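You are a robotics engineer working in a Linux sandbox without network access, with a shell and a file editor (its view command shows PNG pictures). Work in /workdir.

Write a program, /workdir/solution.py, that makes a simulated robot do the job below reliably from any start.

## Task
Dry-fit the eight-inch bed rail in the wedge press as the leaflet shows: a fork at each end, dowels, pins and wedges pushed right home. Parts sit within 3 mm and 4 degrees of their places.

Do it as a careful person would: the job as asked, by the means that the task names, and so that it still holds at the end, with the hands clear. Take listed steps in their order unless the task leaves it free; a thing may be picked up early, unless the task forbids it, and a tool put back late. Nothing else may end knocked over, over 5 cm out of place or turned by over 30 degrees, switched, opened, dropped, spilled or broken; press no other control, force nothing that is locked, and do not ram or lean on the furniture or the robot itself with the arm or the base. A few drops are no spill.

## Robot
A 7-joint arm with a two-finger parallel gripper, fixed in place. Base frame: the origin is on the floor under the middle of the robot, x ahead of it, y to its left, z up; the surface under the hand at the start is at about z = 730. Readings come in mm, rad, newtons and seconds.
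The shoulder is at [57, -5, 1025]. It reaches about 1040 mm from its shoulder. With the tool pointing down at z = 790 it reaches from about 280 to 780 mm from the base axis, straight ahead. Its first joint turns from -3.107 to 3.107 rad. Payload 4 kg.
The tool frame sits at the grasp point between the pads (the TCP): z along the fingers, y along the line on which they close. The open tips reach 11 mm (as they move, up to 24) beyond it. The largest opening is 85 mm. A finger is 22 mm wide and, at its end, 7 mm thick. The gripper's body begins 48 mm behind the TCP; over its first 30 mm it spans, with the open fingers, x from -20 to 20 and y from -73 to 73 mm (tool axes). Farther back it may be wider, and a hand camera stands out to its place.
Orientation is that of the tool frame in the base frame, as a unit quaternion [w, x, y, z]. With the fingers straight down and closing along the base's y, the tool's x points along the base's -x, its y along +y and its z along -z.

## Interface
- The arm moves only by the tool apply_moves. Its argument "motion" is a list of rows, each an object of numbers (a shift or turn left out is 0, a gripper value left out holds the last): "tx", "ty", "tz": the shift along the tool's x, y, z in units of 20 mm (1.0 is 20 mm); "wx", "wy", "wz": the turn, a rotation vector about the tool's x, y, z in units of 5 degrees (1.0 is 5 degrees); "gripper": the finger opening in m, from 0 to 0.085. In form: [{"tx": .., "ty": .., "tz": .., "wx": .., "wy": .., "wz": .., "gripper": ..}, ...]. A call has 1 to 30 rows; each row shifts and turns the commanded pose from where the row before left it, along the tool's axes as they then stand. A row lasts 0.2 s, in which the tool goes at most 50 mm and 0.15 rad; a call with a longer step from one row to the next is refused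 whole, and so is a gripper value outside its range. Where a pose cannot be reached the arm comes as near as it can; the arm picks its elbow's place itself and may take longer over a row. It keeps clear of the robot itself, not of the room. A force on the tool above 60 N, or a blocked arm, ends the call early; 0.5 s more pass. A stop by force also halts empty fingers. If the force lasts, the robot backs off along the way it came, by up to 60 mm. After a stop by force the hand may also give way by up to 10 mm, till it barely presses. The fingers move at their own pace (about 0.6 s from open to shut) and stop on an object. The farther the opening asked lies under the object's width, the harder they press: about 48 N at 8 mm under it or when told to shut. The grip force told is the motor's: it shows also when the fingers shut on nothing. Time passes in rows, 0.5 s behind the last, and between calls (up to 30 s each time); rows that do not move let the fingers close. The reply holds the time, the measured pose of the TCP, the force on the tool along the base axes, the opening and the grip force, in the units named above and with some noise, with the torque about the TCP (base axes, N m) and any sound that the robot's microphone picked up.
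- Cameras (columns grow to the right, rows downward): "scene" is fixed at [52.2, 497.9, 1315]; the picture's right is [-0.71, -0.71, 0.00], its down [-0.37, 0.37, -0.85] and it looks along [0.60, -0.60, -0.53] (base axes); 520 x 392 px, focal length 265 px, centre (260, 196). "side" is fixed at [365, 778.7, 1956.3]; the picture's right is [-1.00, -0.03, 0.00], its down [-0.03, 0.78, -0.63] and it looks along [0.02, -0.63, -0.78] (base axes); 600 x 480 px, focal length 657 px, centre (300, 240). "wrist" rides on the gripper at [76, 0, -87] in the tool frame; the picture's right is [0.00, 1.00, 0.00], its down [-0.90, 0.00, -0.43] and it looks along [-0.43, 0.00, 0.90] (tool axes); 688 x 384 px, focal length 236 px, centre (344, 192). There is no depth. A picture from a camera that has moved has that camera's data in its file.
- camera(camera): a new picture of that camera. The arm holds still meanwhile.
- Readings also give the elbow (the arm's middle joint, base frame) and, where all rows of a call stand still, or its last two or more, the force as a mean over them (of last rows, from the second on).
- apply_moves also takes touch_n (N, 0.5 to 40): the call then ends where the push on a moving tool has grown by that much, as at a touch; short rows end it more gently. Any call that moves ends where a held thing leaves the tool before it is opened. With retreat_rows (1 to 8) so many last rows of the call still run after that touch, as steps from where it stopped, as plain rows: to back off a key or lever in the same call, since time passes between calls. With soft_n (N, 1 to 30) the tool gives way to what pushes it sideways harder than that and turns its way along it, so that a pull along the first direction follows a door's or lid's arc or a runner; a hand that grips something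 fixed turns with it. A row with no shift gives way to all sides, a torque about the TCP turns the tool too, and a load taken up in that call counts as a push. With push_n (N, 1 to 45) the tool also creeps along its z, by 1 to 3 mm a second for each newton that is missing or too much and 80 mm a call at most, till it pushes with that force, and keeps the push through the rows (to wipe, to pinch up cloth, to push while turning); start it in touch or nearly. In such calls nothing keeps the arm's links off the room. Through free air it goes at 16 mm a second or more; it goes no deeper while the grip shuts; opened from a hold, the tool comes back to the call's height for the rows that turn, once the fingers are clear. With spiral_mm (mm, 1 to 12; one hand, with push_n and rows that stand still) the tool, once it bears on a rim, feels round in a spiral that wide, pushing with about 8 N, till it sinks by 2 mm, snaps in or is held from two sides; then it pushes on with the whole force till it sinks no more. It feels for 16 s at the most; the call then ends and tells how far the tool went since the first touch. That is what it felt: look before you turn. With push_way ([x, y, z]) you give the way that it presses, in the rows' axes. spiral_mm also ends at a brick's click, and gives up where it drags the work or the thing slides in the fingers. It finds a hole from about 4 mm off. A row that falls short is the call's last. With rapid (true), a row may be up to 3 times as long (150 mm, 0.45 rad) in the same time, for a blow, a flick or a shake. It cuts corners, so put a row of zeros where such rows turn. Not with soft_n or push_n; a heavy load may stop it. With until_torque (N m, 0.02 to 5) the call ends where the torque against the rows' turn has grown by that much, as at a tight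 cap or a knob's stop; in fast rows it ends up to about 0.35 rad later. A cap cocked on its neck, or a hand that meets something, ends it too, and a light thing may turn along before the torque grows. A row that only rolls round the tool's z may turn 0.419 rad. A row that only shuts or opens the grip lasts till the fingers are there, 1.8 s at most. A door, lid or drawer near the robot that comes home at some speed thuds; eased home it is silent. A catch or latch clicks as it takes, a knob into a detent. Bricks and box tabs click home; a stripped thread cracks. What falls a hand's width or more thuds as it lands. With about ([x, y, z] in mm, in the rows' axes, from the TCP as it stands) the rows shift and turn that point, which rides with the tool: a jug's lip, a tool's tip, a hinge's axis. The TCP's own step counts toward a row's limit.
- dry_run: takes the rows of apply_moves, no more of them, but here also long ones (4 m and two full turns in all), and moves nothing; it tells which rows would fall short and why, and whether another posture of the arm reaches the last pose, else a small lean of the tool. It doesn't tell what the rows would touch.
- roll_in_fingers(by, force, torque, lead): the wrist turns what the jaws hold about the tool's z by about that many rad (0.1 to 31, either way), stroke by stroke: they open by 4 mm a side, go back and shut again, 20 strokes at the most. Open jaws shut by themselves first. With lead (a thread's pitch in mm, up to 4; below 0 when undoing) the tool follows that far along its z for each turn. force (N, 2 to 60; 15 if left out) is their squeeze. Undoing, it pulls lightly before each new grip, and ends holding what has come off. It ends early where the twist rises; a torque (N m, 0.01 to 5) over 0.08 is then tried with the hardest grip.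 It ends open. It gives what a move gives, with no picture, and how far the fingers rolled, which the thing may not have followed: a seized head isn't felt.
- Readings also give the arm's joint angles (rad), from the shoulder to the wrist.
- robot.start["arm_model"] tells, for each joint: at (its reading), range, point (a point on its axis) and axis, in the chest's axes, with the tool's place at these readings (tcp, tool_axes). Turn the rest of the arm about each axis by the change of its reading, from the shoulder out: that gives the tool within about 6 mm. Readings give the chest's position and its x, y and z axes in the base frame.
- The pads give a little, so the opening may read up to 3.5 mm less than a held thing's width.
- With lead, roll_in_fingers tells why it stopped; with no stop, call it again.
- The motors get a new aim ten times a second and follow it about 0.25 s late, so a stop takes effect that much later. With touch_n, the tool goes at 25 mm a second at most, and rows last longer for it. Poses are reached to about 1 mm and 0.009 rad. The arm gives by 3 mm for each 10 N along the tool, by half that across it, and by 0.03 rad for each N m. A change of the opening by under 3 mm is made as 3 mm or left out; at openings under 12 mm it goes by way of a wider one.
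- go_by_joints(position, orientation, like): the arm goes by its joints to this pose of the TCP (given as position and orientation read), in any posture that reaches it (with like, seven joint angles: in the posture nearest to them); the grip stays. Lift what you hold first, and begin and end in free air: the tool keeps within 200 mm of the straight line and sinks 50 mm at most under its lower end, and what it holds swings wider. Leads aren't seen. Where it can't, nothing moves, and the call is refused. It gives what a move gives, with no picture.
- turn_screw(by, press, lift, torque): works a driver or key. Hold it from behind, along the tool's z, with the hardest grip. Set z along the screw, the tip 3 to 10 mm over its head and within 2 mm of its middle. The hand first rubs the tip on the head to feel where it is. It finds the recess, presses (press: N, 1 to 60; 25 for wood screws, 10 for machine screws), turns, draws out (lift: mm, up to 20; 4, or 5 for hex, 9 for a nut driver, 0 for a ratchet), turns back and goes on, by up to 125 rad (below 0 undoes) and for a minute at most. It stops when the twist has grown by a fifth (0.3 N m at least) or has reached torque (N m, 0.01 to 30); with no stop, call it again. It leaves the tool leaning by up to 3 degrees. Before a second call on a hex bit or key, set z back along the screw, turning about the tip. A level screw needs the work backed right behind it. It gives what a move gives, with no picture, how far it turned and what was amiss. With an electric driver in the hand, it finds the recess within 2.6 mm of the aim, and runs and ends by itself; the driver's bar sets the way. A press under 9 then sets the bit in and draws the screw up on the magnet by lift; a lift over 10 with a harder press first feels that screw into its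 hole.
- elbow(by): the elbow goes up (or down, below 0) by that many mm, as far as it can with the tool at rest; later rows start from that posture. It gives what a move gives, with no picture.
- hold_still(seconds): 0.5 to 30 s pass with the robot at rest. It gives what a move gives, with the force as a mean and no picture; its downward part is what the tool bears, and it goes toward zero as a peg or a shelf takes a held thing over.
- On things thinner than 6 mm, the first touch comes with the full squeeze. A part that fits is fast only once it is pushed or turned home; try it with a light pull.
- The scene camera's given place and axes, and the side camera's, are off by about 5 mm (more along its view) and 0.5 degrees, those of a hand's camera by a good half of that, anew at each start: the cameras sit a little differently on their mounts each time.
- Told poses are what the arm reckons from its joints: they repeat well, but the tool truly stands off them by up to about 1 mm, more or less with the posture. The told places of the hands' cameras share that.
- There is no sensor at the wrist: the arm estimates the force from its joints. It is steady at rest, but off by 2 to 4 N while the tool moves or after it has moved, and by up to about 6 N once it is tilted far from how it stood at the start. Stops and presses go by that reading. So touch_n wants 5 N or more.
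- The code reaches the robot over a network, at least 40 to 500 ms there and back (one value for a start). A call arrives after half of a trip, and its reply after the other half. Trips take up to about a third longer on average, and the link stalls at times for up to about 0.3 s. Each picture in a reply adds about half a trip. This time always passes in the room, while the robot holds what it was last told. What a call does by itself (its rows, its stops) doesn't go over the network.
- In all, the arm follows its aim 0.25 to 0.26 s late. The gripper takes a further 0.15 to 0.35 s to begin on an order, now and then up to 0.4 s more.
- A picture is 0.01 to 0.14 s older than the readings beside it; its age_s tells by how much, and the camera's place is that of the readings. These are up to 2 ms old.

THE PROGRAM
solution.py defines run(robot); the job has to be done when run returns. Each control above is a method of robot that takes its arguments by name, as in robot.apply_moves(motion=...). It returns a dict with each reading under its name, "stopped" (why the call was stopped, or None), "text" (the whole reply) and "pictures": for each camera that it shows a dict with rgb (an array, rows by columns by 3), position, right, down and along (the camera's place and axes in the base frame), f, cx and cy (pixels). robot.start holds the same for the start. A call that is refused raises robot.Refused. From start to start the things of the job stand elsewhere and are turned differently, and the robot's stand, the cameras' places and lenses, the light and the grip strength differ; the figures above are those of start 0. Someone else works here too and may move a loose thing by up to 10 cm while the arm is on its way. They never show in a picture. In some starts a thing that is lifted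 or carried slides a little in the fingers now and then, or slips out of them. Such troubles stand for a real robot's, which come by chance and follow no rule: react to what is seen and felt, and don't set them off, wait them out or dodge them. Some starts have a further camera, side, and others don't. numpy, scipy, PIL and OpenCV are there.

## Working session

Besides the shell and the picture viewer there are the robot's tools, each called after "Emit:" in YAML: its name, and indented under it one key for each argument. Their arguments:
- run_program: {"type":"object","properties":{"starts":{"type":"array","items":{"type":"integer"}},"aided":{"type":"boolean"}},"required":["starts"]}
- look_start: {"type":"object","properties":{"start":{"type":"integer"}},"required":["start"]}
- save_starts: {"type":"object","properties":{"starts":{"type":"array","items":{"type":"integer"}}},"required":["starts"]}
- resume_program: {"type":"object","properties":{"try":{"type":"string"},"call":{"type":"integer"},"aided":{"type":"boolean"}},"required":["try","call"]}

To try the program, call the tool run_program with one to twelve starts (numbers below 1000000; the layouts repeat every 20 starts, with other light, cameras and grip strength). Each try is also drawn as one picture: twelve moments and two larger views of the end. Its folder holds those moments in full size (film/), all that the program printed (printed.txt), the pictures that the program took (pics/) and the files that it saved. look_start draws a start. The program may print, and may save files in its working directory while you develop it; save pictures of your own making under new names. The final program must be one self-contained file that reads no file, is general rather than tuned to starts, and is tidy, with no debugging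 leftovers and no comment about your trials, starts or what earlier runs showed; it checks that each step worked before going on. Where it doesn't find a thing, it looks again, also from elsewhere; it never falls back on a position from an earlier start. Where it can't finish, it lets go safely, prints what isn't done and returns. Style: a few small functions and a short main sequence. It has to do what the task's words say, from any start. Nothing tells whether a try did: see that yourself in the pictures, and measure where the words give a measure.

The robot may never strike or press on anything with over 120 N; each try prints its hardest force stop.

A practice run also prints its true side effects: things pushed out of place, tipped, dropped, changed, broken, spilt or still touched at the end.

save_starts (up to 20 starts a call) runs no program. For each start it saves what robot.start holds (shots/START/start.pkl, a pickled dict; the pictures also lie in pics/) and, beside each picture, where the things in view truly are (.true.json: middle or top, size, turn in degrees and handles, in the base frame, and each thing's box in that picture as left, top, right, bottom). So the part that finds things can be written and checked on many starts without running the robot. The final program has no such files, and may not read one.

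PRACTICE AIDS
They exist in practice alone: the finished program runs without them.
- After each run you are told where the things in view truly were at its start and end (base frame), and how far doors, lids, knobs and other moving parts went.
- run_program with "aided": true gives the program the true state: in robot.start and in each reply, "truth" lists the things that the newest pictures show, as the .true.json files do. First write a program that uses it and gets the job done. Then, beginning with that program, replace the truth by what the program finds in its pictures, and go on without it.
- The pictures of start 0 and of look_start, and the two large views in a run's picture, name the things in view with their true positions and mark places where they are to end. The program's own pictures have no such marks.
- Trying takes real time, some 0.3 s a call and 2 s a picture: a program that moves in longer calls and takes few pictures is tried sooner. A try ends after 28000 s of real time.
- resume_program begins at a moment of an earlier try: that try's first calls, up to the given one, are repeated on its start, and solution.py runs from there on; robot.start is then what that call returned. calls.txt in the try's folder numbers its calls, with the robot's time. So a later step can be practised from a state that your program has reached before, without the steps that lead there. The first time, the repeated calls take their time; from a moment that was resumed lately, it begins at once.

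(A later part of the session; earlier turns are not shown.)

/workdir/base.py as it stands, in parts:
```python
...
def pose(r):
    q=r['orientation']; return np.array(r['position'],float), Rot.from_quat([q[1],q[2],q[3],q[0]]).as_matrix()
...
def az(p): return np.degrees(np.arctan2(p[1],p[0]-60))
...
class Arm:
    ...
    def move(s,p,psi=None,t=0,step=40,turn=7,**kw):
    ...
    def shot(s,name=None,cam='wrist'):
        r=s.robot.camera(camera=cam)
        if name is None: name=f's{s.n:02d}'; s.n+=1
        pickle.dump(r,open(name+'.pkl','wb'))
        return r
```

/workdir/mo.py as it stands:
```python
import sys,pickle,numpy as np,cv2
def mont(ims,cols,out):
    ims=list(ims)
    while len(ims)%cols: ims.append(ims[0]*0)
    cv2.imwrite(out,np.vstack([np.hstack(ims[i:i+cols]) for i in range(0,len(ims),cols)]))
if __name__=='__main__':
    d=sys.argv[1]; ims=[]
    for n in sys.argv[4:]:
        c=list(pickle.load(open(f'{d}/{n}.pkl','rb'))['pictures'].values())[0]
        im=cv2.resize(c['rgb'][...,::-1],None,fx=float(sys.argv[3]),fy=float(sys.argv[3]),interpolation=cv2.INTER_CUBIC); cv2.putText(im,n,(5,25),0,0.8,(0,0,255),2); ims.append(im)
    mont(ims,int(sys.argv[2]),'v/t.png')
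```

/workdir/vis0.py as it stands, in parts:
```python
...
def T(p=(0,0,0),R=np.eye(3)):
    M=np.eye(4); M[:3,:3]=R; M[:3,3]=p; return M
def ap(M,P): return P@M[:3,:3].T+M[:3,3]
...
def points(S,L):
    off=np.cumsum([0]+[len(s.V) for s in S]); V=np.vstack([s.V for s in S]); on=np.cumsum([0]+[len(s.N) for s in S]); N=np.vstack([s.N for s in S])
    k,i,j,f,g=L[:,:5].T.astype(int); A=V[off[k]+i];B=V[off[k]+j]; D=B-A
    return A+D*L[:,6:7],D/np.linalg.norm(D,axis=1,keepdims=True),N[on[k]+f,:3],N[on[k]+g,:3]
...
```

Emit:
run_program:
  starts: [0]

```text
start 0: the program ran to its end; ended at 73 s after 50 calls; force stops 0; side effects: none; picture: runs/006_start0/film.png
truly, at the start (base frame, mm): wide cherry board middle [445.0, 296.0, 805.0], turned 0.0 degrees; narrow cherry board middle [445.0, 224.0, 773.0], turned 0.0 degrees; shouldered batten middle [268.0, -85.0, 741.0], turned -90.0 degrees; walnut fork middle [396.0, -468.0, 782.0], turned 128.0 degrees; steel pin middle [445.0, -344.0, 755.0], turned -90.0 degrees; red wedge middle [371.0, -20.0, 740.0], turned 98.0 degrees; walnut fork middle [484.0, -497.0, 782.0], turned -67.0 degrees; steel pin middle [445.0, -397.0, 755.0], turned -90.0 degrees; red wedge middle [361.0, -191.0, 740.0], turned -109.0 degrees; fluted dowel middle [298.0, -346.0, 756.0], turned -90.0 degrees; fluted dowel middle [298.0, -390.0, 756.0], turned -90.0 degrees; fluted dowel middle [298.0, -434.0, 756.0], turned -90.0 degrees; fluted dowel middle [342.0, -346.0, 756.0], turned -90.0 degrees; fluted dowel middle [342.0, -390.0, 756.0], turned -90.0 degrees; fluted dowel middle [342.0, -434.0, 756.0], turned -90.0 degrees
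truly, at the end (base frame, mm): wide cherry board middle [445.0, 296.0, 805.0], turned 0.0 degrees; narrow cherry board middle [445.0, 224.0, 773.0], turned 0.0 degrees; shouldered batten middle [268.0, -85.0, 741.0], turned -90.0 degrees; walnut fork middle [396.0, -468.0, 782.0], turned 128.0 degrees; steel pin middle [445.0, -344.0, 755.0], turned -90.0 degrees; red wedge middle [371.0, -20.0, 740.0], turned 98.0 degrees; walnut fork middle [484.0, -497.0, 782.0], turned -67.0 degrees; steel pin middle [445.0, -397.0, 755.0], turned -90.0 degrees; red wedge middle [361.0, -191.0, 740.0], turned -109.0 degrees; fluted dowel middle [298.0, -346.0, 756.0], turned -90.0 degrees; fluted dowel middle [298.0, -390.0, 756.0], turned -90.0 degrees; fluted dowel middle [298.0, -434.0, 756.0], turned -90.0 degrees; fluted dowel middle [342.0, -346.0, 756.0], turned -90.0 degrees; fluted dowel middle [342.0, -390.0, 756.0], turned -90.0 degrees; fluted dowel middle [342.0, -434.0, 756.0], turned -90.0 degrees; rail leaflet middle [641.0, -476.0, 863.0], turned -91.0 degrees
0.1] [-0.194, 0.379, -0.049, 1.787, 0.023, 0.974, -1.433] [-1.3, 2.3, -0.9]
x.5 [  4.   0. -20.] err [-0.5  0.7  0.1] [ 0.  -0.2  0.1] [-0.195, 0.379, -0.049, 1.787, 0.023, 0.974, -1.433] [-1.4, 2.3, -0.9]
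x.5 [  4.5   0.  -20. ] err [-1.   0.6  0.1] [ 0.  -0.2  0.1] [-0.195, 0.379, -0.049, 1.787, 0.023, 0.974, -1.433] [-1.1, 2.2, -1.0]
x.5 [  5.   0. -20.] err [ 0.   0.6 -0.1] [0.  0.  0.1] [-0.194, 0.382, -0.049, 1.784, 0.023, 0.976, -1.433] [-1.5, 1.3, -1.5]
x.5 [  5.5   0.  -20. ] err [-0.5  0.6 -0.1] [ 0.  -0.2  0.1] [-0.194, 0.382, -0.049, 1.784, 0.023, 0.976, -1.433] [-1.7, 1.2, -1.6]
x.5 [  6.   0. -20.] err [0.1 0.5 0. ] [0.  0.  0.1] [-0.194, 0.384, -0.049, 1.778, 0.023, 0.977, -1.433] [-1.1, 1.0, -1.0]
x.5 [  6.5   0.  -20. ] err [-0.8  0.4  0.3] [ 0.  -0.2  0.1] [-0.194, 0.382, -0.049, 1.78, 0.023, 0.977, -1.433] [-1.2, 2.1, -0.4]
x.5 [  7.   0. -20.] err [0.  0.4 0.4] [ 0.  -0.2  0.1] [-0.192, 0.386, -0.049, 1.775, 0.023, 0.979, -1.433] [0.3, 0.5, -0.1]
touch [  7.   0. -25.] err [0.3 0.5 0.2] [0.  0.  0.1] [-0.192, 0.393, -0.047, 1.784, 0.023, 0.963, -1.433] [-0.9, 1.8, -1.0]
touch [  7.   0. -30.] err [ 0.1  0.9 -0.2] [0.  0.  0.1] [-0.19, 0.4, -0.047, 1.794, 0.023, 0.948, -1.435] [0.5, 0.2, -2.2]
touch [  7.   0. -35.] err [ 0.   0.7 -0.2] [0.  0.  0.1] [-0.19, 0.407, -0.045, 1.801, 0.023, 0.932, -1.435] [0.8, 0.4, 1.1]
touch [  7.   0. -40.] err [-0.4  0.8  0.5] [0.  0.  0.1] [-0.188, 0.414, -0.045, 1.81, 0.023, 0.92, -1.435] [0.3, 1.0, -1.3]
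soft [  7.   0. -45.] err [0.2 0.8 0.7] [ 0.  -0.2  0.1] [-0.188, 0.421, -0.044, 1.815, 0.023, 0.906, -1.435] [0.2, 1.1, -0.5]
soft [  7.   0. -50.] err [-0.1  0.7  0.3] [0.  0.  0.1] [-0.188, 0.429, -0.042, 1.824, 0.024, 0.89, -1.435] [0.6, 1.9, 0.2]
soft [  7.   0. -55.] err [0.3 0.7 0.1] [0.  0.  0.1] [-0.187, 0.438, -0.042, 1.829, 0.024, 0.874, -1.435] [-0.7, 1.1, 0.3]
soft [  7.   0. -60.] err [0.1 0.7 0.5] [0.  0.  0.1] [-0.187, 0.445, -0.04, 1.836, 0.024, 0.86, -1.435] [-0.2, 1.2, -0.6]
slow [  7.   0. -65.] err [0.  1.  1.5] [ 0.  -0.2  0.1] [-0.185, 0.45, -0.04, 1.843, 0.024, 0.848, -1.435] [-0.1, 0.6, -1.9]
slow [  7.   0. -70.] err [-0.3  0.7  2.5] [ 0.  -0.2  0.1] [-0.185, 0.457, -0.038, 1.848, 0.024, 0.836, -1.435] [-1.7, 1.7, -0.5]
slow [  7.   0. -75.] err [-0.3  0.8  3.4] [ 0.  -0.2  0.1] [-0.183, 0.464, -0.038, 1.854, 0.024, 0.824, -1.435] [0.2, 0.7, -0.9]
slow [  7.   0. -80.] err [-0.1  0.8  4.2] [ 0.  -0.2  0.1] [-0.183, 0.471, -0.037, 1.859, 0.024, 0.812, -1.435] [0.1, 1.6, -0.7]
```

```bash
cd /workdir; head -36 runs/006_start0/printed.txt | cut -c1-420
```

```text
move [ 467.  -65. 1080.] -90 0 err [ 0.   0.1 -0.4] [-0.16 -0.    0.16] None [-0.4, 1.5, -1.4] [-0.183, 0.243, -0.031, 1.47, 0.009, 1.429, -1.415]
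move [467. -65. 950.] -90 0 err [ 0.3  0.5 -0.3] [0.   0.   0.08] None [-1.0, 1.0, -0.8] [-0.175, 0.347, -0.021, 1.763, 0.009, 1.031, -1.417]
z [ 0.  0. -2.] err [0.  0.6 0.3] [0.  0.  0.1] [-0.175, 0.347, -0.021, 1.768, 0.009, 1.026, -1.417] [-0.1, 1.1, -0.4]
z [ 0.  0. -4.] err [-0.2  0.8  0.2] [0.  0.  0.1] [-0.175, 0.349, -0.019, 1.772, 0.009, 1.019, -1.417] [0.6, 1.5, 0.0]
z [ 0.  0. -6.] err [-0.1  0.7  0.3] [0.  0.  0.1] [-0.175, 0.353, -0.019, 1.775, 0.009, 1.012, -1.417] [-0.7, 1.9, -0.5]
z [ 0.  0. -8.] err [0.  0.4 0. ] [0.  0.  0.1] [-0.175, 0.356, -0.019, 1.778, 0.009, 1.007, -1.417] [-0.5, 0.5, -2.3]
z [  0.   0. -10.] err [0.1 0.6 0.4] [ 0.  -0.2  0.1] [-0.208, 0.36, -0.063, 1.78, 0.028, 1.002, -1.435] [0.4, 1.5, -0.3]
z [  0.   0. -12.] err [0.1 0.5 0.3] [0.  0.  0.1] [-0.206, 0.361, -0.063, 1.785, 0.026, 0.995, -1.435] [-0.3, 1.8, -0.1]
z [  0.   0. -14.] err [-0.2  0.4  0.1] [0.  0.  0.1] [-0.206, 0.365, -0.061, 1.789, 0.028, 0.99, -1.436] [-0.3, 1.3, -0.9]
z [  0.   0. -16.] err [-0.1  0.4  0.2] [0.  0.  0.1] [-0.206, 0.367, -0.061, 1.792, 0.028, 0.983, -1.436] [0.5, 1.7, 0.0]
z [  0.   0. -18.] err [-0.2  0.6 -0.2] [ 0.  -0.2  0.1] [-0.206, 0.37, -0.061, 1.796, 0.028, 0.976, -1.436] [-1.0, 1.3, 0.1]
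z [  0.   0. -20.] err [0.1 0.3 0. ] [0.  0.  0.1] [-0.206, 0.374, -0.061, 1.799, 0.028, 0.97, -1.436] [-0.2, 1.1, 0.5]
up [  0.   0. -10.] err [-0.5  0.6  0.2] [-0.1 -0.1  0.1] [-0.204, 0.358, -0.059, 1.784, 0.026, 0.998, -1.435] [0.3, 0.9, -1.1]
dn [  0.   0. -20.] err [0.  0.4 0. ] [0.  0.  0.1] [-0.202, 0.372, -0.058, 1.799, 0.026, 0.97, -1.435] [-1.0, 0.6, -1.5]
up [  0.   0. -10.] err [-0.6  0.6 -0.1] [-0.1 -0.1  0.1] [-0.202, 0.358, -0.058, 1.785, 0.024, 0.998, -1.433] [-0.3, 1.2, -2.6]
dn [  0.   0. -20.] err [-0.2  0.7  0.4] [0.  0.  0.1] [-0.201, 0.372, -0.056, 1.798, 0.024, 0.972, -1.433] [-0.8, 1.2, -1.6]
up [  0.   0. -10.] err [-0.6  0.5  0.2] [-0.1 -0.1  0.1] [-0.201, 0.356, -0.054, 1.784, 0.024, 0.998, -1.433] [-0.9, 1.2, -1.4]
dn [  0.   0. -20.] err [-0.1  0.5  0.4] [0.  0.  0.1] [-0.199, 0.372, -0.054, 1.798, 0.024, 0.972, -1.433] [0.5, 1.1, -1.4]
x+ [  5.   0. -20.] err [-0.5  0.5 -0.2] [0.  0.  0.1] [-0.197, 0.382, -0.052, 1.785, 0.024, 0.976, -1.435] [1.0, 1.6, 1.2]
x- [  0.   0. -20.] err [ 0.5  0.3 -0.1] [ 0.  -0.2  0.1] [-0.199, 0.374, -0.052, 1.799, 0.024, 0.969, -1.431] [0.9, 2.3, -0.4]
x+ [  5.   0. -20.] err [-0.4  0.9  0. ] [-0.2 -0.   0.1] [-0.194, 0.382, -0.051, 1.784, 0.024, 0.976, -1.435] [0.1, 2.3, -2.5]
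x- [  0.   0. -20.] err [-0.1  0.7 -0.2] [ 0.  -0.2  0.1] [-0.197, 0.372, -0.051, 1.799, 0.023, 0.969, -1.431] [1.0, 1.8, -0.9]
x+ [  5.   0. -20.] err [-0.7  0.5  0.2] [0.  0.  0.1] [-0.195, 0.38, -0.051, 1.784, 0.023, 0.976, -1.433] [-1.1, 1.2, -0.6]
x- [  0.   0. -20.] err [-0.3  0.7  0. ] [ 0.  -0.2  0.1] [-0.197, 0.372, -0.049, 1.801, 0.023, 0.969, -1.431] [0.1, -0.1, -0.7]
x.5 [  0.5   0.  -20. ] err [-0.7  0.8  0. ] [ 0.  -0.2  0.1] [-0.197, 0.372, -0.051, 1.799, 0.023, 0.969, -1.431] [0.1, -0.4, -0.9]
x.5 [  1.   0. -20.] err [-0.2  0.7 -0.1] [0.  0.  0.1] [-0.195, 0.374, -0.049, 1.796, 0.023, 0.97, -1.431] [-0.7, 1.4, -1.5]
x.5 [  1.5   0.  -20. ] err [-0.7  0.6  0.2] [ 0.  -0.2  0.1] [-0.195, 0.374, -0.049, 1.798, 0.023, 0.97, -1.431] [-0.7, 1.7, -1.1]
x.5 [  2.   0. -20.] err [0.1 0.6 0.1] [0.  0.  0.1] [-0.195, 0.377, -0.049, 1.792, 0.023, 0.972, -1.431] [0.3, 2.5, -0.8]
x.5 [  2.5   0.  -20. ] err [-0.3  0.5  0.2] [ 0.  -0.2  0.1] [-0.195, 0.375, -0.049, 1.792, 0.023, 0.972, -1.431] [0.3, 2.6, -0.8]
x.5 [  3.   0. -20.] err [-0.9  0.6  0.1] [ 0.  -0.2  0.1] [-0.195, 0.377, -0.049, 1.792, 0.023, 0.972, -1.431] [0.2, 2.4, -0.8]
x.5 [  3.5   0.  -20. ] err [-0.1  0.7  0.1] [0.  0.  0.1] [-0.194, 0.379, -0.049, 1.787, 0.023, 0.974, -1.433] [-1.3, 2.3, -0.9]
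x.5 [  4.   0. -20.] err [-0.5  0.7  0.1] [ 0.  -0.2  0.1] [-0.195, 0.379, -0.049, 1.787, 0.023, 0.974, -1.433] [-1.4, 2.3, -0.9]
x.5 [  4.5   0.  -20. ] err [-1.   0.6  0.1] [ 0.  -0.2  0.1] [-0.195, 0.379, -0.049, 1.787, 0.023, 0.974, -1.433] [-1.1, 2.2, -1.0]
x.5 [  5.   0. -20.] err [ 0.   0.6 -0.1] [0.  0.  0.1] [-0.194, 0.382, -0.049, 1.784, 0.023, 0.976, -1.433] [-1.5, 1.3, -1.5]
x.5 [  5.5   0.  -20. ] err [-0.5  0.6 -0.1] [ 0.  -0.2  0.1] [-0.194, 0.382, -0.049, 1.784, 0.023, 0.976, -1.433] [-1.7, 1.2, -1.6]
x.5 [  6.   0. -20.] err [0.1 0.5 0. ] [0.  0.  0.1] [-0.194, 0.384, -0.049, 1.778, 0.023, 0.977, -1.433] [-1.1, 1.0, -1.0]
```

```bash
cd /workdir; python3 - <<'E'
import pickle,cv2,numpy as np
from mo import mont
def ld(n): return list(pickle.load(open(f'runs/005_start0/{n}.pkl','rb'))['pictures'].values())[0]['rgb'][...,::-1]
L=[((ld(n)[160:,94:594]/255.)**0.6*255).astype(np.uint8) for n in ('g85','g46','g20','g10')]
a=np.vstack([np.hstack(L[:2]),np.hstack(L[2:])]); a=cv2.resize(a,None,fx=1.5,fy=1.5,interpolation=cv2.INTER_CUBIC)
b=np.hstack([ld('a'),ld('b')]); b=cv2.resize(b,(1500,565),interpolation=cv2.INTER_CUBIC)
cv2.imwrite('v/t.png',np.vstack([a,b]))
E
```

```text
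(no output)
```

View /workdir/v/t.png

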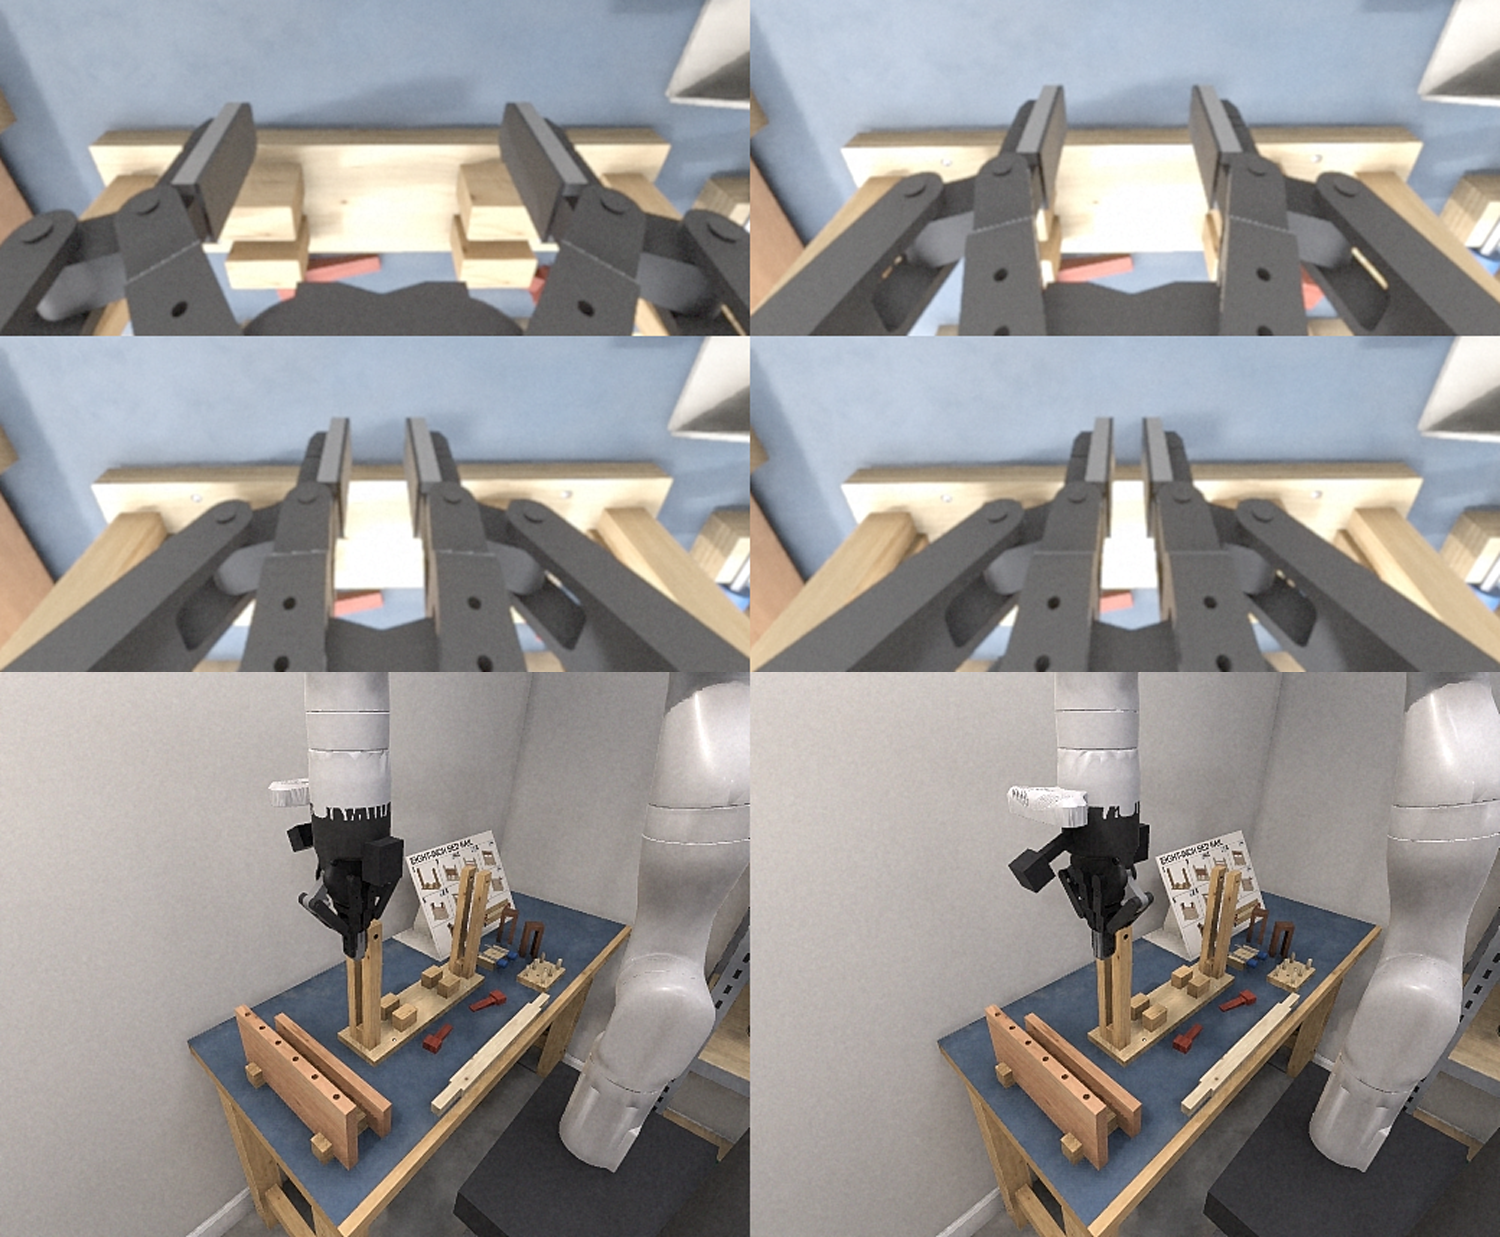

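```bash
cd /workdir; cat > t1.py <<'E'
def run(robot):
    a=Arm(robot)
    a.move([400,0,1150],0); 
    for i,psi in enumerate((45,135,-45)):
        r=a.move([230,320,1130],psi,0); s=a.shot(f'h{i}','scene'); pickle.dump(r,open(f'p{i}.pkl','wb'))
        if i==0: a.r=robot.apply_moves(motion=[{'gripper':0.012}])
    a.r=robot.apply_moves(motion=[{'gripper':0.085}])
    r=a.move([230,320,1130],135,0); s=a.shot(f'h3','scene'); pickle.dump(r,open(f'p3.pkl','wb'))
    a.r=robot.apply_moves(motion=[{'gripper':0.012}])
    for z in (935,900):
        a.move([467,-65,1100],-90); a.move([467,-65,z],-90)
        a.move([467,-65+140,z],-90,step=5,touch_n=6)
        print('Y',a.r['position'][1]+65,'gap',158-a.r['position'][1]-65)
        a.move([467,-65,z],-90)
    a.move([467,-65,935],90)
    a.move([467,-65+140,935],90,step=5,touch_n=6)
    print('Y',a.r['position'][1]+65,'gap',158-a.r['position'][1]-65)
    a.move([467,-65,935],90);a.move([467,-65,1100],90)
E
cat base.py t1.py > solution.py
```

```text
(no output)
```

Emit:
run_program:
  starts: [0]

```text
start 0: the program ran to its end; ended at 73 s after 25 calls; force stops 0; side effects: none; picture: runs/007_start0/film.png
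truly, at the start (base frame, mm): wide cherry board middle [445.0, 296.0, 805.0], turned 0.0 degrees; narrow cherry board middle [445.0, 224.0, 773.0], turned 0.0 degrees; shouldered batten middle [268.0, -85.0, 741.0], turned -90.0 degrees; walnut fork middle [396.0, -468.0, 782.0], turned 128.0 degrees; steel pin middle [445.0, -344.0, 755.0], turned -90.0 degrees; red wedge middle [371.0, -20.0, 740.0], turned 98.0 degrees; walnut fork middle [484.0, -497.0, 782.0], turned -67.0 degrees; steel pin middle [445.0, -397.0, 755.0], turned -90.0 degrees; red wedge middle [361.0, -191.0, 740.0], turned -109.0 degrees; fluted dowel middle [298.0, -346.0, 756.0], turned -90.0 degrees; fluted dowel middle [298.0, -390.0, 756.0], turned -90.0 degrees; fluted dowel middle [298.0, -434.0, 756.0], turned -90.0 degrees; fluted dowel middle [342.0, -346.0, 756.0], turned -90.0 degrees; fluted dowel middle [342.0, -390.0, 756.0], turned -90.0 degrees; fluted dowel middle [342.0, -434.0, 756.0], turned -90.0 degrees
truly, at the end (base frame, mm): wide cherry board middle [445.0, 296.0, 805.0], turned 0.0 degrees; narrow cherry board middle [445.0, 224.0, 773.0], turned 0.0 degrees; shouldered batten middle [268.0, -85.0, 741.0], turned -90.0 degrees; walnut fork middle [396.0, -468.0, 782.0], turned 128.0 degrees; steel pin middle [445.0, -344.0, 755.0], turned -90.0 degrees; red wedge middle [371.0, -20.0, 740.0], turned 98.0 degrees; walnut fork middle [484.0, -497.0, 782.0], turned -67.0 degrees; steel pin middle [445.0, -397.0, 755.0], turned -90.0 degrees; red wedge middle [361.0, -191.0, 740.0], turned -109.0 degrees; fluted dowel middle [298.0, -346.0, 756.0], turned -90.0 degrees; fluted dowel middle [298.0, -390.0, 756.0], turned -90.0 degrees; fluted dowel middle [298.0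, -434.0, 756.0], turned -90.0 degrees; fluted dowel middle [342.0, -346.0, 756.0], turned -90.0 degrees; fluted dowel middle [342.0, -390.0, 756.0], turned -90.0 degrees; fluted dowel middle [342.0, -434.0, 756.0], turned -90.0 degrees
. 1130.] -45 0 err [-0.3 -0.1 -0.3] [ 0.    0.   -0.18] None [0.6, 0.9, -0.6] [0.628, 0.145, -0.536, 1.456, 0.075, 1.562, -1.95]
move [ 230.  320. 1130.] 135 0 err [ 0.1 -0.1 -0.3] [ 0.17 -0.19 -0.28] None [0.6, 1.6, -2.6] [0.244, 0.236, -1.073, 1.447, 0.209, 1.576, 1.047]
move [ 467.  -65. 1100.] -90 0 err [-0.8 -1.1 -1.3] [ 0.24  0.41 -0.16] None [0.2, 2.5, -1.0] [-0.354, 0.255, -0.255, 1.403, 0.061, 1.499, -1.47]
move [467. -65. 935.] -90 0 err [0.2 0.2 0. ] [-0.24  0.08 -0.  ] None [0.6, 1.9, 0.2] [-0.342, 0.382, -0.248, 1.782, 0.113, 0.993, -1.522]
move [467.  75. 935.] -90 0 err [  0.5 -35.4   0. ] [-0.    0.16 -0.  ] stopped in row 23: the force on the tool changed by as much as was asked; the commanded pose now lies on the row's line, as far along as the tool got [-0.9, 1.1, -0.8] [-0.103, 0.377, -0.265, 1.791, 0.117, 0.99, -1.78]
Y 104.6 gap 53.400000000000006
move [467. -65. 935.] -90 0 err [-0.8 -0.5 -0.3] [ 0.49 -0.32  0.16] None [-0.3, 1.1, 0.1] [-0.325, 0.374, -0.211, 1.791, 0.084, 0.983, -1.489]
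move [ 467.  -65. 1100.] -90 0 err [0.2 1.9 0.9] [-0.73 -0.08 -0.  ] None [0.5, 1.3, -0.2] [-0.291, 0.243, -0.19, 1.407, 0.058, 1.494, -1.47]
move [467. -65. 900.] -90 0 err [-0.1  1.  -0.6] [ 0.  0. -0.] None [-0.2, 1.6, -1.0] [-0.3, 0.428, -0.194, 1.841, 0.105, 0.883, -1.513]
move [467.  75. 900.] -90 0 err [  0.4 -34.9  -0.4] [ 0.16  0.   -0.  ] stopped in row 23: the force on the tool changed by as much as was asked; the commanded pose now lies on the row's line, as far along as the tool got [-1.3, 0.2, -1.7] [-0.08, 0.426, -0.236, 1.848, 0.122, 0.88, -1.784]
Y 105.1 gap 52.900000000000006
move [467. -65. 900.] -90 0 err [0.  0.2 0.1] [ 0.16  0.   -0.  ] None [-0.4, 1.9, -1.5] [-0.305, 0.428, -0.192, 1.84, 0.098, 0.885, -1.503]
move [467. -65. 935.] 90 0 err [ 0.8 -0.3 -0.8] [-0.32  0.   -0.16] None [0.9, 0.3, -1.0] [-0.845, 0.593, -1.051, 1.766, 0.574, 1.124, 1.171]
move [467.  75. 935.] 90 0 err [ -0.5 -70.9  -0.9] [ 0.57  0.08 -0.32] stopped in row 17: the force on the tool changed by as much as was asked; the commanded pose now lies on the row's line, as far along as the tool got [-0.3, 0.7, -0.7] [-0.689, 0.574, -1.038, 1.784, 0.539, 1.105, 1.033]
Y 69.1 gap 88.9
move [467. -65. 935.] 90 0 err [ 0.8 -0.5  0.9] [0.08 0.08 0.32] None [0.5, 2.5, -0.1] [-0.841, 0.585, -1.037, 1.759, 0.553, 1.124, 1.201]
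move [ 467.  -65. 1100.] 90 0 err [-0.9  1.2 -0.1] [-0.49 -0.32 -0.32] None [-0.2, 1.0, -0.8] [-0.89, 0.428, -1.147, 1.395, 0.398, 1.559, 1.34]
```

```bash
cd /workdir; python3 - <<'E'
from vis0 import *
from mo import mont
ims=[]
for i in (0,1,3):
    c=pickle.load(open(f'runs/007_start0/h{i}.pkl','rb'))['pictures']['scene']; M=T(*pose(pickle.load(open(f'runs/007_start0/p{i}.pkl','rb'))))
    S=2.5; u,w=np.meshgrid(np.arange(-125,125,1/S),np.arange(-220,40,1/S))
    P=np.stack([u,0*u,w] if i==0 else [0*u,u,w],-1); P=ap(M,P); d=P-c['position']; z=d@c['along']
    im=cv2.remap(c['rgb'][...,::-1],(c['cx']+c['f']*(d@c['right'])/z).astype('f4'),(c['cy']+c['f']*(d@c['down'])/z).astype('f4'),cv2.INTER_CUBIC)
    im=((im/255.)**.6*255).astype('u1')
    for k in range(-120,121,20): cv2.line(im,(int((k+125)*S),0),(int((k+125)*S),650),(0,200,0),1); cv2.putText(im,str(k),(int((k+125)*S),640),0,.4,(0,0,255),1)
    for k in range(-200,41,20): cv2.line(im,(0,int((k+220)*S)),(625,int((k+220)*S)),(0,200,0),1); cv2.putText(im,str(k),(0,int((k+220)*S)),0,.4,(0,0,255),1)
    ims.append(im)
mont(ims,3,'v/t.png')
E
```

```text
(no output)
```

View /workdir/v/t.png

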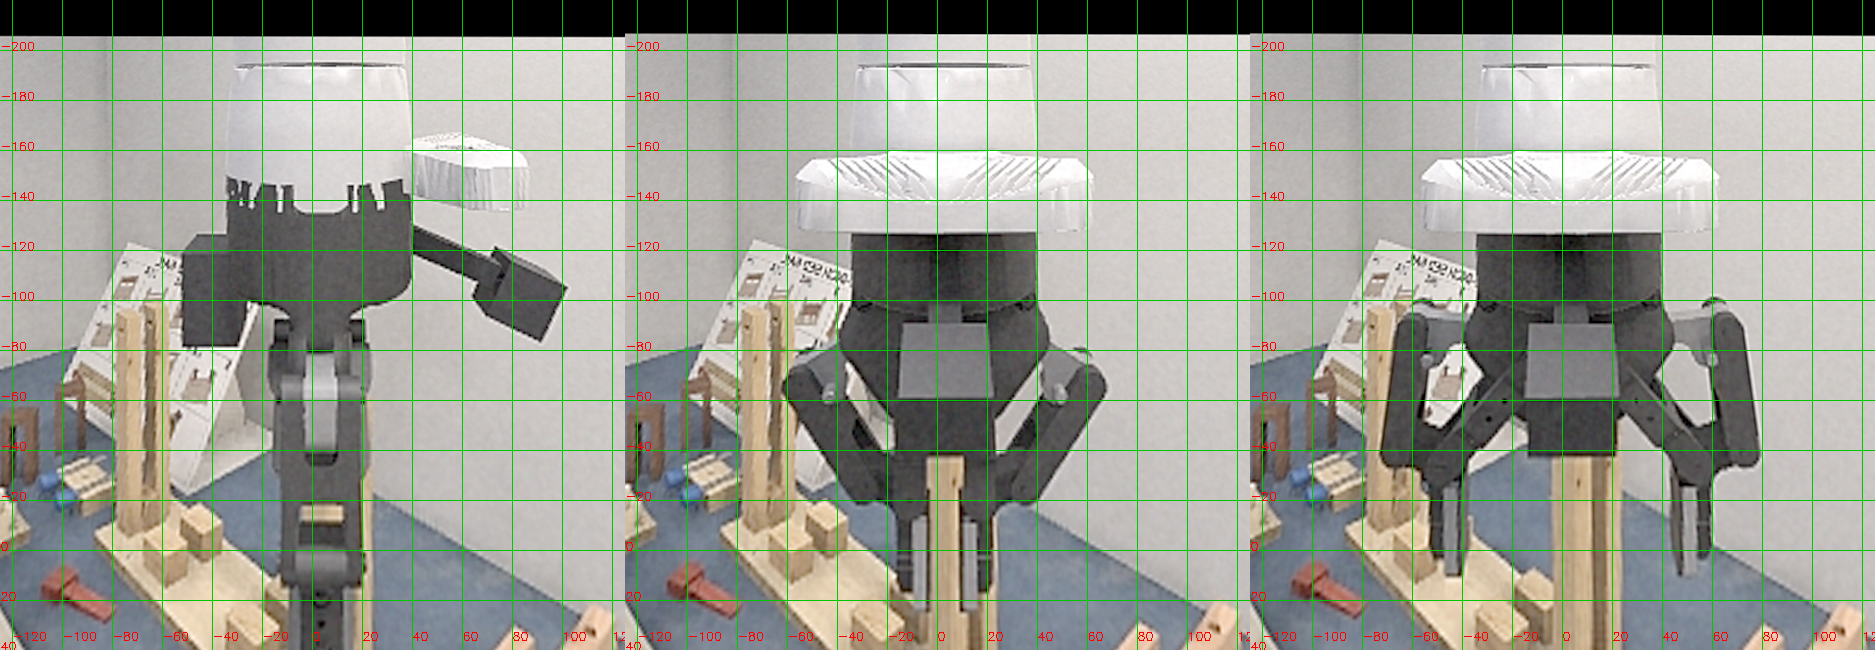

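```bash
mkdir -p /workdir/src; cd /workdir; cat > src/a_geometry.py <<'E'
"""Dry-fit the eight-inch bed rail in the wedge press.

Every part has a small solid model. The models are found in the hand camera's
pictures by colour and fitted to their edges, on the bench and in the fingers.
Lengths are in mm, angles in degrees, and poses are 4 x 4 matrices.
"""
import itertools

import cv2
import numpy as np
from numpy.linalg import inv, norm
from scipy.spatial.transform import Rotation

BENCH_Z = 730.0


class Trouble(Exception):
    """A step did not work."""


# ---------------------------------------------------------------- geometry

def frame(place=(0, 0, 0), turn=(0, 0, 0)):
    """The pose with this position and this rotation vector."""
    pose = np.eye(4)
    pose[:3, :3] = Rotation.from_rotvec(np.radians(turn)).as_matrix()
    pose[:3, 3] = place
    return pose


def shift(x=0, y=0, z=0):
    return frame((x, y, z))


def spin(x=0, y=0, z=0):
    return frame(turn=(x, y, z))


def unframe(pose):
    """Position and rotation vector of a pose, as six numbers."""
    return np.r_[pose[:3, 3], np.degrees(Rotation.from_matrix(pose[:3, :3]).as_rotvec())]


def nudged(pose, step):
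    """The pose moved along the base axes."""
    return frame(step) @ pose


def apply(pose, points):
    return np.asarray(points, float) @ pose[:3, :3].T + pose[:3, 3]


def unit(vectors):
    return vectors / (norm(vectors, axis=-1, keepdims=True) + 1e-12)


def wrap(angle):
    return (angle + 180) % 360 - 180


class Solid:
    """A convex body between two matching rings of corners."""

    def __init__(self, ring_a, ring_b, round_sides=False):
        a, b = np.array(ring_a, float), np.array(ring_b, float)
        n, after = len(a), np.roll(np.arange(len(a)), -1)
        self.corners = np.vstack([a, b])
        ends = [np.cross(r[n // 3] - r[0], r[2 * n // 3] - r[0]) for r in (a, b)]
        normals = unit(np.vstack([np.cross(b[after] - a, b - a[after]), ends]))
        anchors = np.vstack([a, a[0], b[0]])
        normals *= np.sign(np.sum(normals * (anchors - self.corners.mean(0)), 1))[:, None]
        self.planes = np.c_[normals, -np.sum(normals * anchors, 1)]
        self.edges = [edge for i, j in enumerate(after) for edge in (
            (a[i], a[j], normals[i], normals[n], True),
            (b[i], b[j], normals[i], normals[n + 1], True),
            (a[i], b[i], normals[i], normals[i - 1 if i else n - 1], not round_sides))]

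    def heights(self, points):
        """How far each point lies outside each face."""
        return points @ self.planes[:, :3].T + self.planes[:, 3]

    def hides(self, points, eye):
        near, far = self.heights(points) + 0.15, self.heights(eye) + 0.15
        cut = near / (near - far + 1e-12)
        enter = np.where(near > 0, np.where(far < 0, cut, 2), 0).max(1)
        return enter < np.where((near < 0) & (far > 0), cut, 1).min(1)


def slab(outline, x):
    """The solid with this outline in y and z, between two values of x."""
    return Solid(*[[(end, y, z) for y, z in outline] for end in x])


def box(x, y, z):
    return slab([(y[0], z[0]), (y[1], z[0]), (y[1], z[1]), (y[0], z[1])], x)


def circle(centre, axis, radius, n=24):
    axis = unit(np.array(axis, float))
    u = unit(np.cross(axis, (0, 1, 0) if abs(axis[1]) < 0.9 else (1, 0, 0)))
    angles = np.arange(n) * 2 * np.pi / n
    return centre + radius * (np.outer(np.cos(angles), u) + np.outer(np.sin(angles), np.cross(axis, u)))


def rod(start, end, radius, end_radius=None):
    axis = np.subtract(end, start)
    return Solid(circle(start, axis, radius), circle(end, axis, end_radius or radius), True)


class Shape:
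    """Solids and hole mouths, with points along the edges that a camera can see."""

    def __init__(self, solids, holes=(), spacing=2.5):
        self.solids = solids
        self.corners = np.vstack([solid.corners for solid in solids])
        edges = [edge for solid in solids for edge in solid.edges]
        for centre, normal, radius in holes:
            rim = circle(centre, normal, radius)
            edges += [(p, q, normal, normal, True) for p, q in zip(rim, np.roll(rim, 1, 0))]
        rows = []
        for p, q, face_a, face_b, sharp in edges:
            n = max(1, round(norm(q - p) / spacing))
            rows += [np.r_[p + (q - p) * (i + 0.5) / n, unit(q - p), face_a, face_b, sharp, norm(q - p) / n]
                     for i in range(n)]
        rows = np.array(rows)
        filled = sum(self.distance(rows[:, :3] + 0.3 * (a * rows[:, 6:9] + b * rows[:, 9:12])) < -0.01
                     for a, b in ((1, -1), (-1, 1), (1, 1)))
        rows = rows[filled % 2 == 0]
        self.points, self.tangents, self.faces_a, self.faces_b = np.hsplit(rows[:, :12], 4)
        self.sharp, self.lengths = rows[:, 12] > 0, rows[:, 13]
        self.skin = self.points[np.unique(np.round(self.points / 7), axis=0, return_index=True)[1]]

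    def distance(self, points):
        """A lower bound of the points' distance from the shape, below 0 inside it."""
        return np.min([solid.heights(points).max(1) for solid in self.solids], 0)


def finger_reach(opening):
    """How far the finger tips stand beyond the TCP."""
    return np.interp(opening, (0, 10, 20, 32, 46, 60, 72, 85), (23.8, 24, 23.8, 23.1, 21.4, 18.7, 15.6, 11))


def hand_shape(opening):
    """The gripper, its camera and the wrist, in the tool frame."""
    half, tip = opening / 2, finger_reach(opening)
    elbow = np.interp(opening, (0, 46, 85), (62, 72, 72)), np.interp(opening, (0, 46, 85), (-62, -78, -95))
    solids = [box((-20, 20), (-42, 42), (-100, -46)), rod((0, 0, -92), (0, 0, -300), 40),
              box((-54, -25), (-18, 18), (-127, -80)), box((40, 86), (-48, 48), (-168, -136))]
    for s in (1, -1):
        solids += [
            box((-11.3, 11.3), (s * half, s * (half + 7.5)), (tip - 38, tip)),
            slab([(s * (half + y), tip - z) for y, z in ((7, 2), (13, 8), (17, 40), (7, 40))], (-9, 9)),
            slab([(s * (half + 1), tip - 43), (s * (half + 5), tip - 38), (s * (half + 33), tip - 43),
                  (s * (elbow[0] + 4), elbow[1]), (s * 8, -80)], (-20, 20))]
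    solids.append(Solid(*[[(x, y, z) for x, z in ((60, -98), (91, -82), (103, -106), (72, -124))]
                          for y in (-17, 17)]))
    return Shape(solids, spacing=6)

E
cat > t2.py <<'E'
import pickle,json
exec(open('src/a_geometry.py').read())
from mo import mont
G=json.load(open('G.json')); X=frame((76.35,-0.1,-86.4),(0,-25.5,0))@spin(z=90)@frame([G[f'c{i}'] for i in range(3)],[G[f'c{i}'] for i in range(3,6)])
ims=[]
for w in (85,46,20,10):
    c=pickle.load(open(f'runs/005_start0/g{w}.pkl','rb'))['pictures']['wrist']; im=((c['rgb'][...,::-1]/255.)**.6*255).astype('u1'); im=cv2.resize(im,None,fx=2,fy=2,interpolation=cv2.INTER_CUBIC)
    H=hand_shape(w+.3)
    for s in [H.solids[0]]+H.solids[4:10]:
        q=apply(inv(X),s.corners); uv=q[:,:2]/np.maximum(q[:,2:],3)*235.7+[344,192]
        cv2.polylines(im,[cv2.convexHull((uv*2).astype('i4'))],True,(0,0,255),1)
    ims.append(im[370:,240:1140])
mont(ims,2,'v/t.png')
E
python3 t2.py
```

```text
(no output)
```

View /workdir/v/t.png

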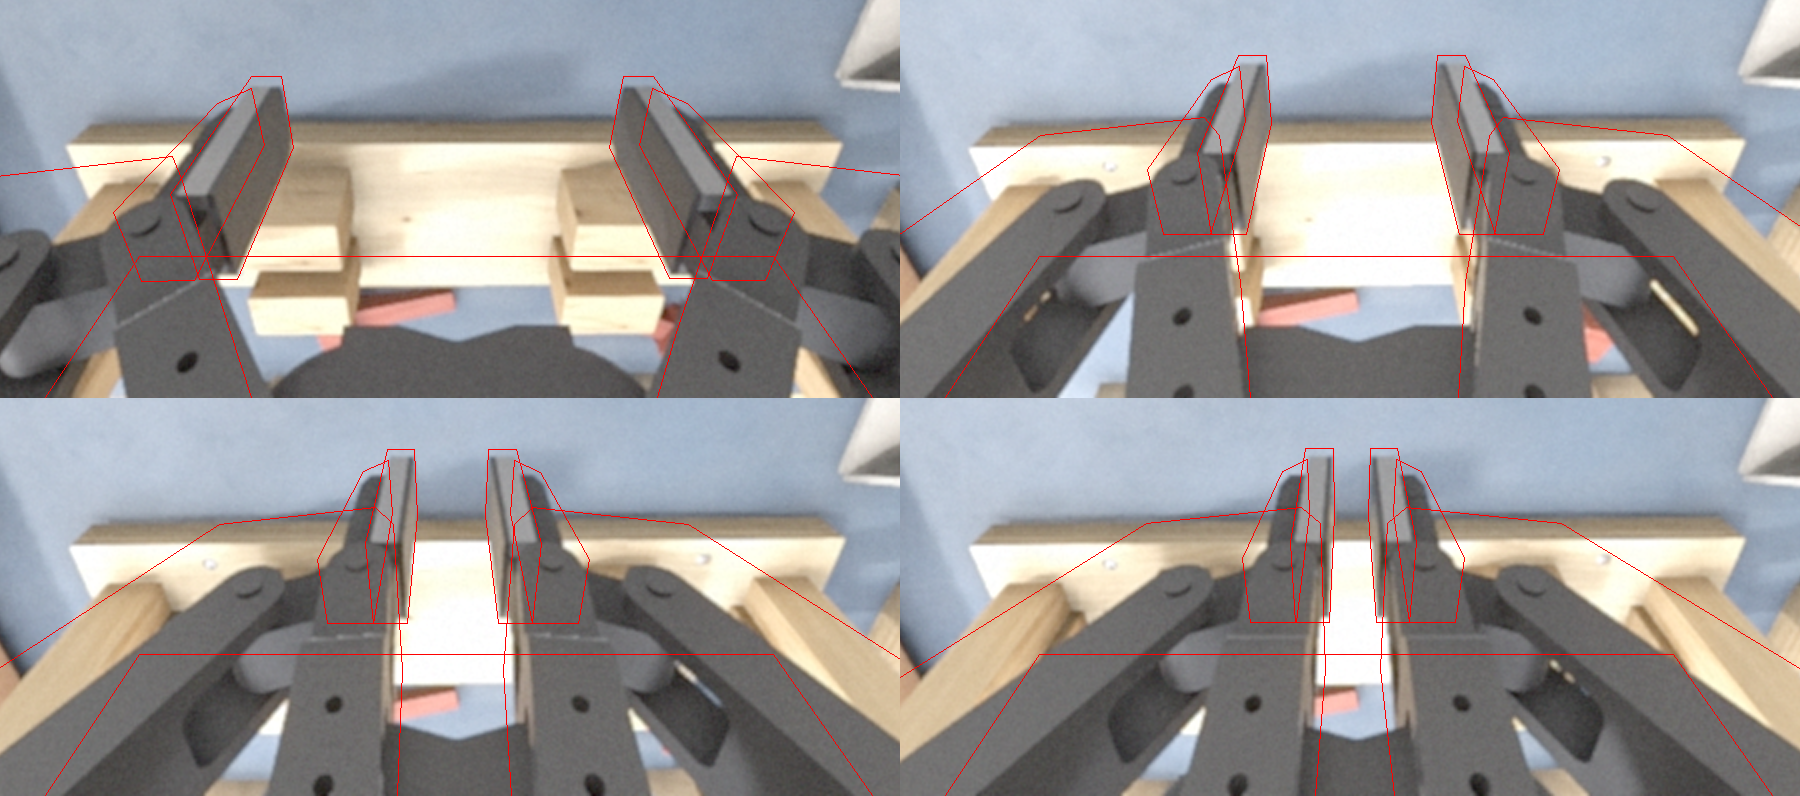

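```bash
cd /workdir; sed -i 's/(s \* (elbow\[0\] + 4), elbow\[1\]), (s \* 8, -80)\], (-20, 20))\]/(s * (elbow[0] + 4), elbow[1]), (s * 8, -80)], (-17, 17))]/; s/box((-20, 20), (-42, 42), (-100, -46))/box((-20, 20), (-42, 42), (-100, -49))/' src/a_geometry.py
cat > t1.py <<'E'
def mat_centre(pics):
    P=[]
    for c in pics:
        im=cv2.blur(c['rgb'],(5,5)).astype(float)+4; v,u=np.nonzero((im[...,2]>1.25*im[...,0])&(im[...,2]>1.08*im[...,1])&(im[...,1]>35))
        d=np.outer((u-c['cx'])/c['f'],c['right'])+np.outer((v-c['cy'])/c['f'],c['down'])+c['along']; d=d[d[:,2]<-.1]
        p=c['position']+d*((730-c['position'][2])/d[:,2:]); P.append(p[np.hypot(p[:,0],p[:,1])<1100,:2])
    P=np.unique(np.round(np.vstack(P)/30),axis=0)*30
    return np.median(P,0)
def run(robot):
    a=Arm(robot); c=mat_centre([robot.start['pictures'][k] for k in ('scene','wrist')]); a0=az(c); print('mat',c,a0)
    for d,s,r,t in [(-55,-90,380,15),(-18,-90,380,15),(18,-90,380,15),(55,-90,380,15),(40,90,420,15),(0,90,420,15),(-40,90,420,15)]:
        b=np.radians(a0+d); a.move([60+r*np.cos(b),r*np.sin(b),1130],a0+d+s,t); a.shot()
E
cat base.py t1.py > solution.py; python3 - <<'E'
exec(open('/workdir/solution.py').read())
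import json
for s in range(20):
    st=pickle.load(open(f'shots/{s}/start.pkl','rb')); c=mat_centre([st['pictures'][k] for k in ('scene','wrist')])
    T=json.load(open(f'shots/{s}/pics/000_side.true.json'))['things']; A=[az(x['centre']) for x in T]
    print(s,c,round(az(c)),round(min(A)),round(max(A)),end=' | ')
E
```

```text
0 [ 450. -225.] -30 -61 38 | 1 [  60. -540.] -90 -101 -4 | 2 [ 300. -510.] -65 -88 -6 | 3 [ 240. -570.] -72 -95 -14 | 4 [ 105. -480.] -85 -101 -4 | 5 [ 300. -450.] -62 -92 -3 | 6 [ 510. -210.] -25 -52 42 | 7 [ 480. -180.] -23 -58 42 | 8 [ 510. -390.] -41 -55 27 | 9 [ 210. -540.] -74 -99 -9 | 10 [ 390. -660.] -63 -69 36 | 11 [ 450. -210.] -28 -58 42 | 12 [ 330. -510.] -62 -88 -6 | 13 [ 450. -510.] -53 -61 38 | 14 [ 420. -300.] -40 -64 46 | 15 [ 420. -270.] -37 -67 41 | 16 [ 450. -225.] -30 -61 38 | 17 [ 210. -660.] -77 -95 -25 | 18 [ 510. -240.] -28 -56 34 | 19 [ 450. -420.] -47 -88 -6 | 
```

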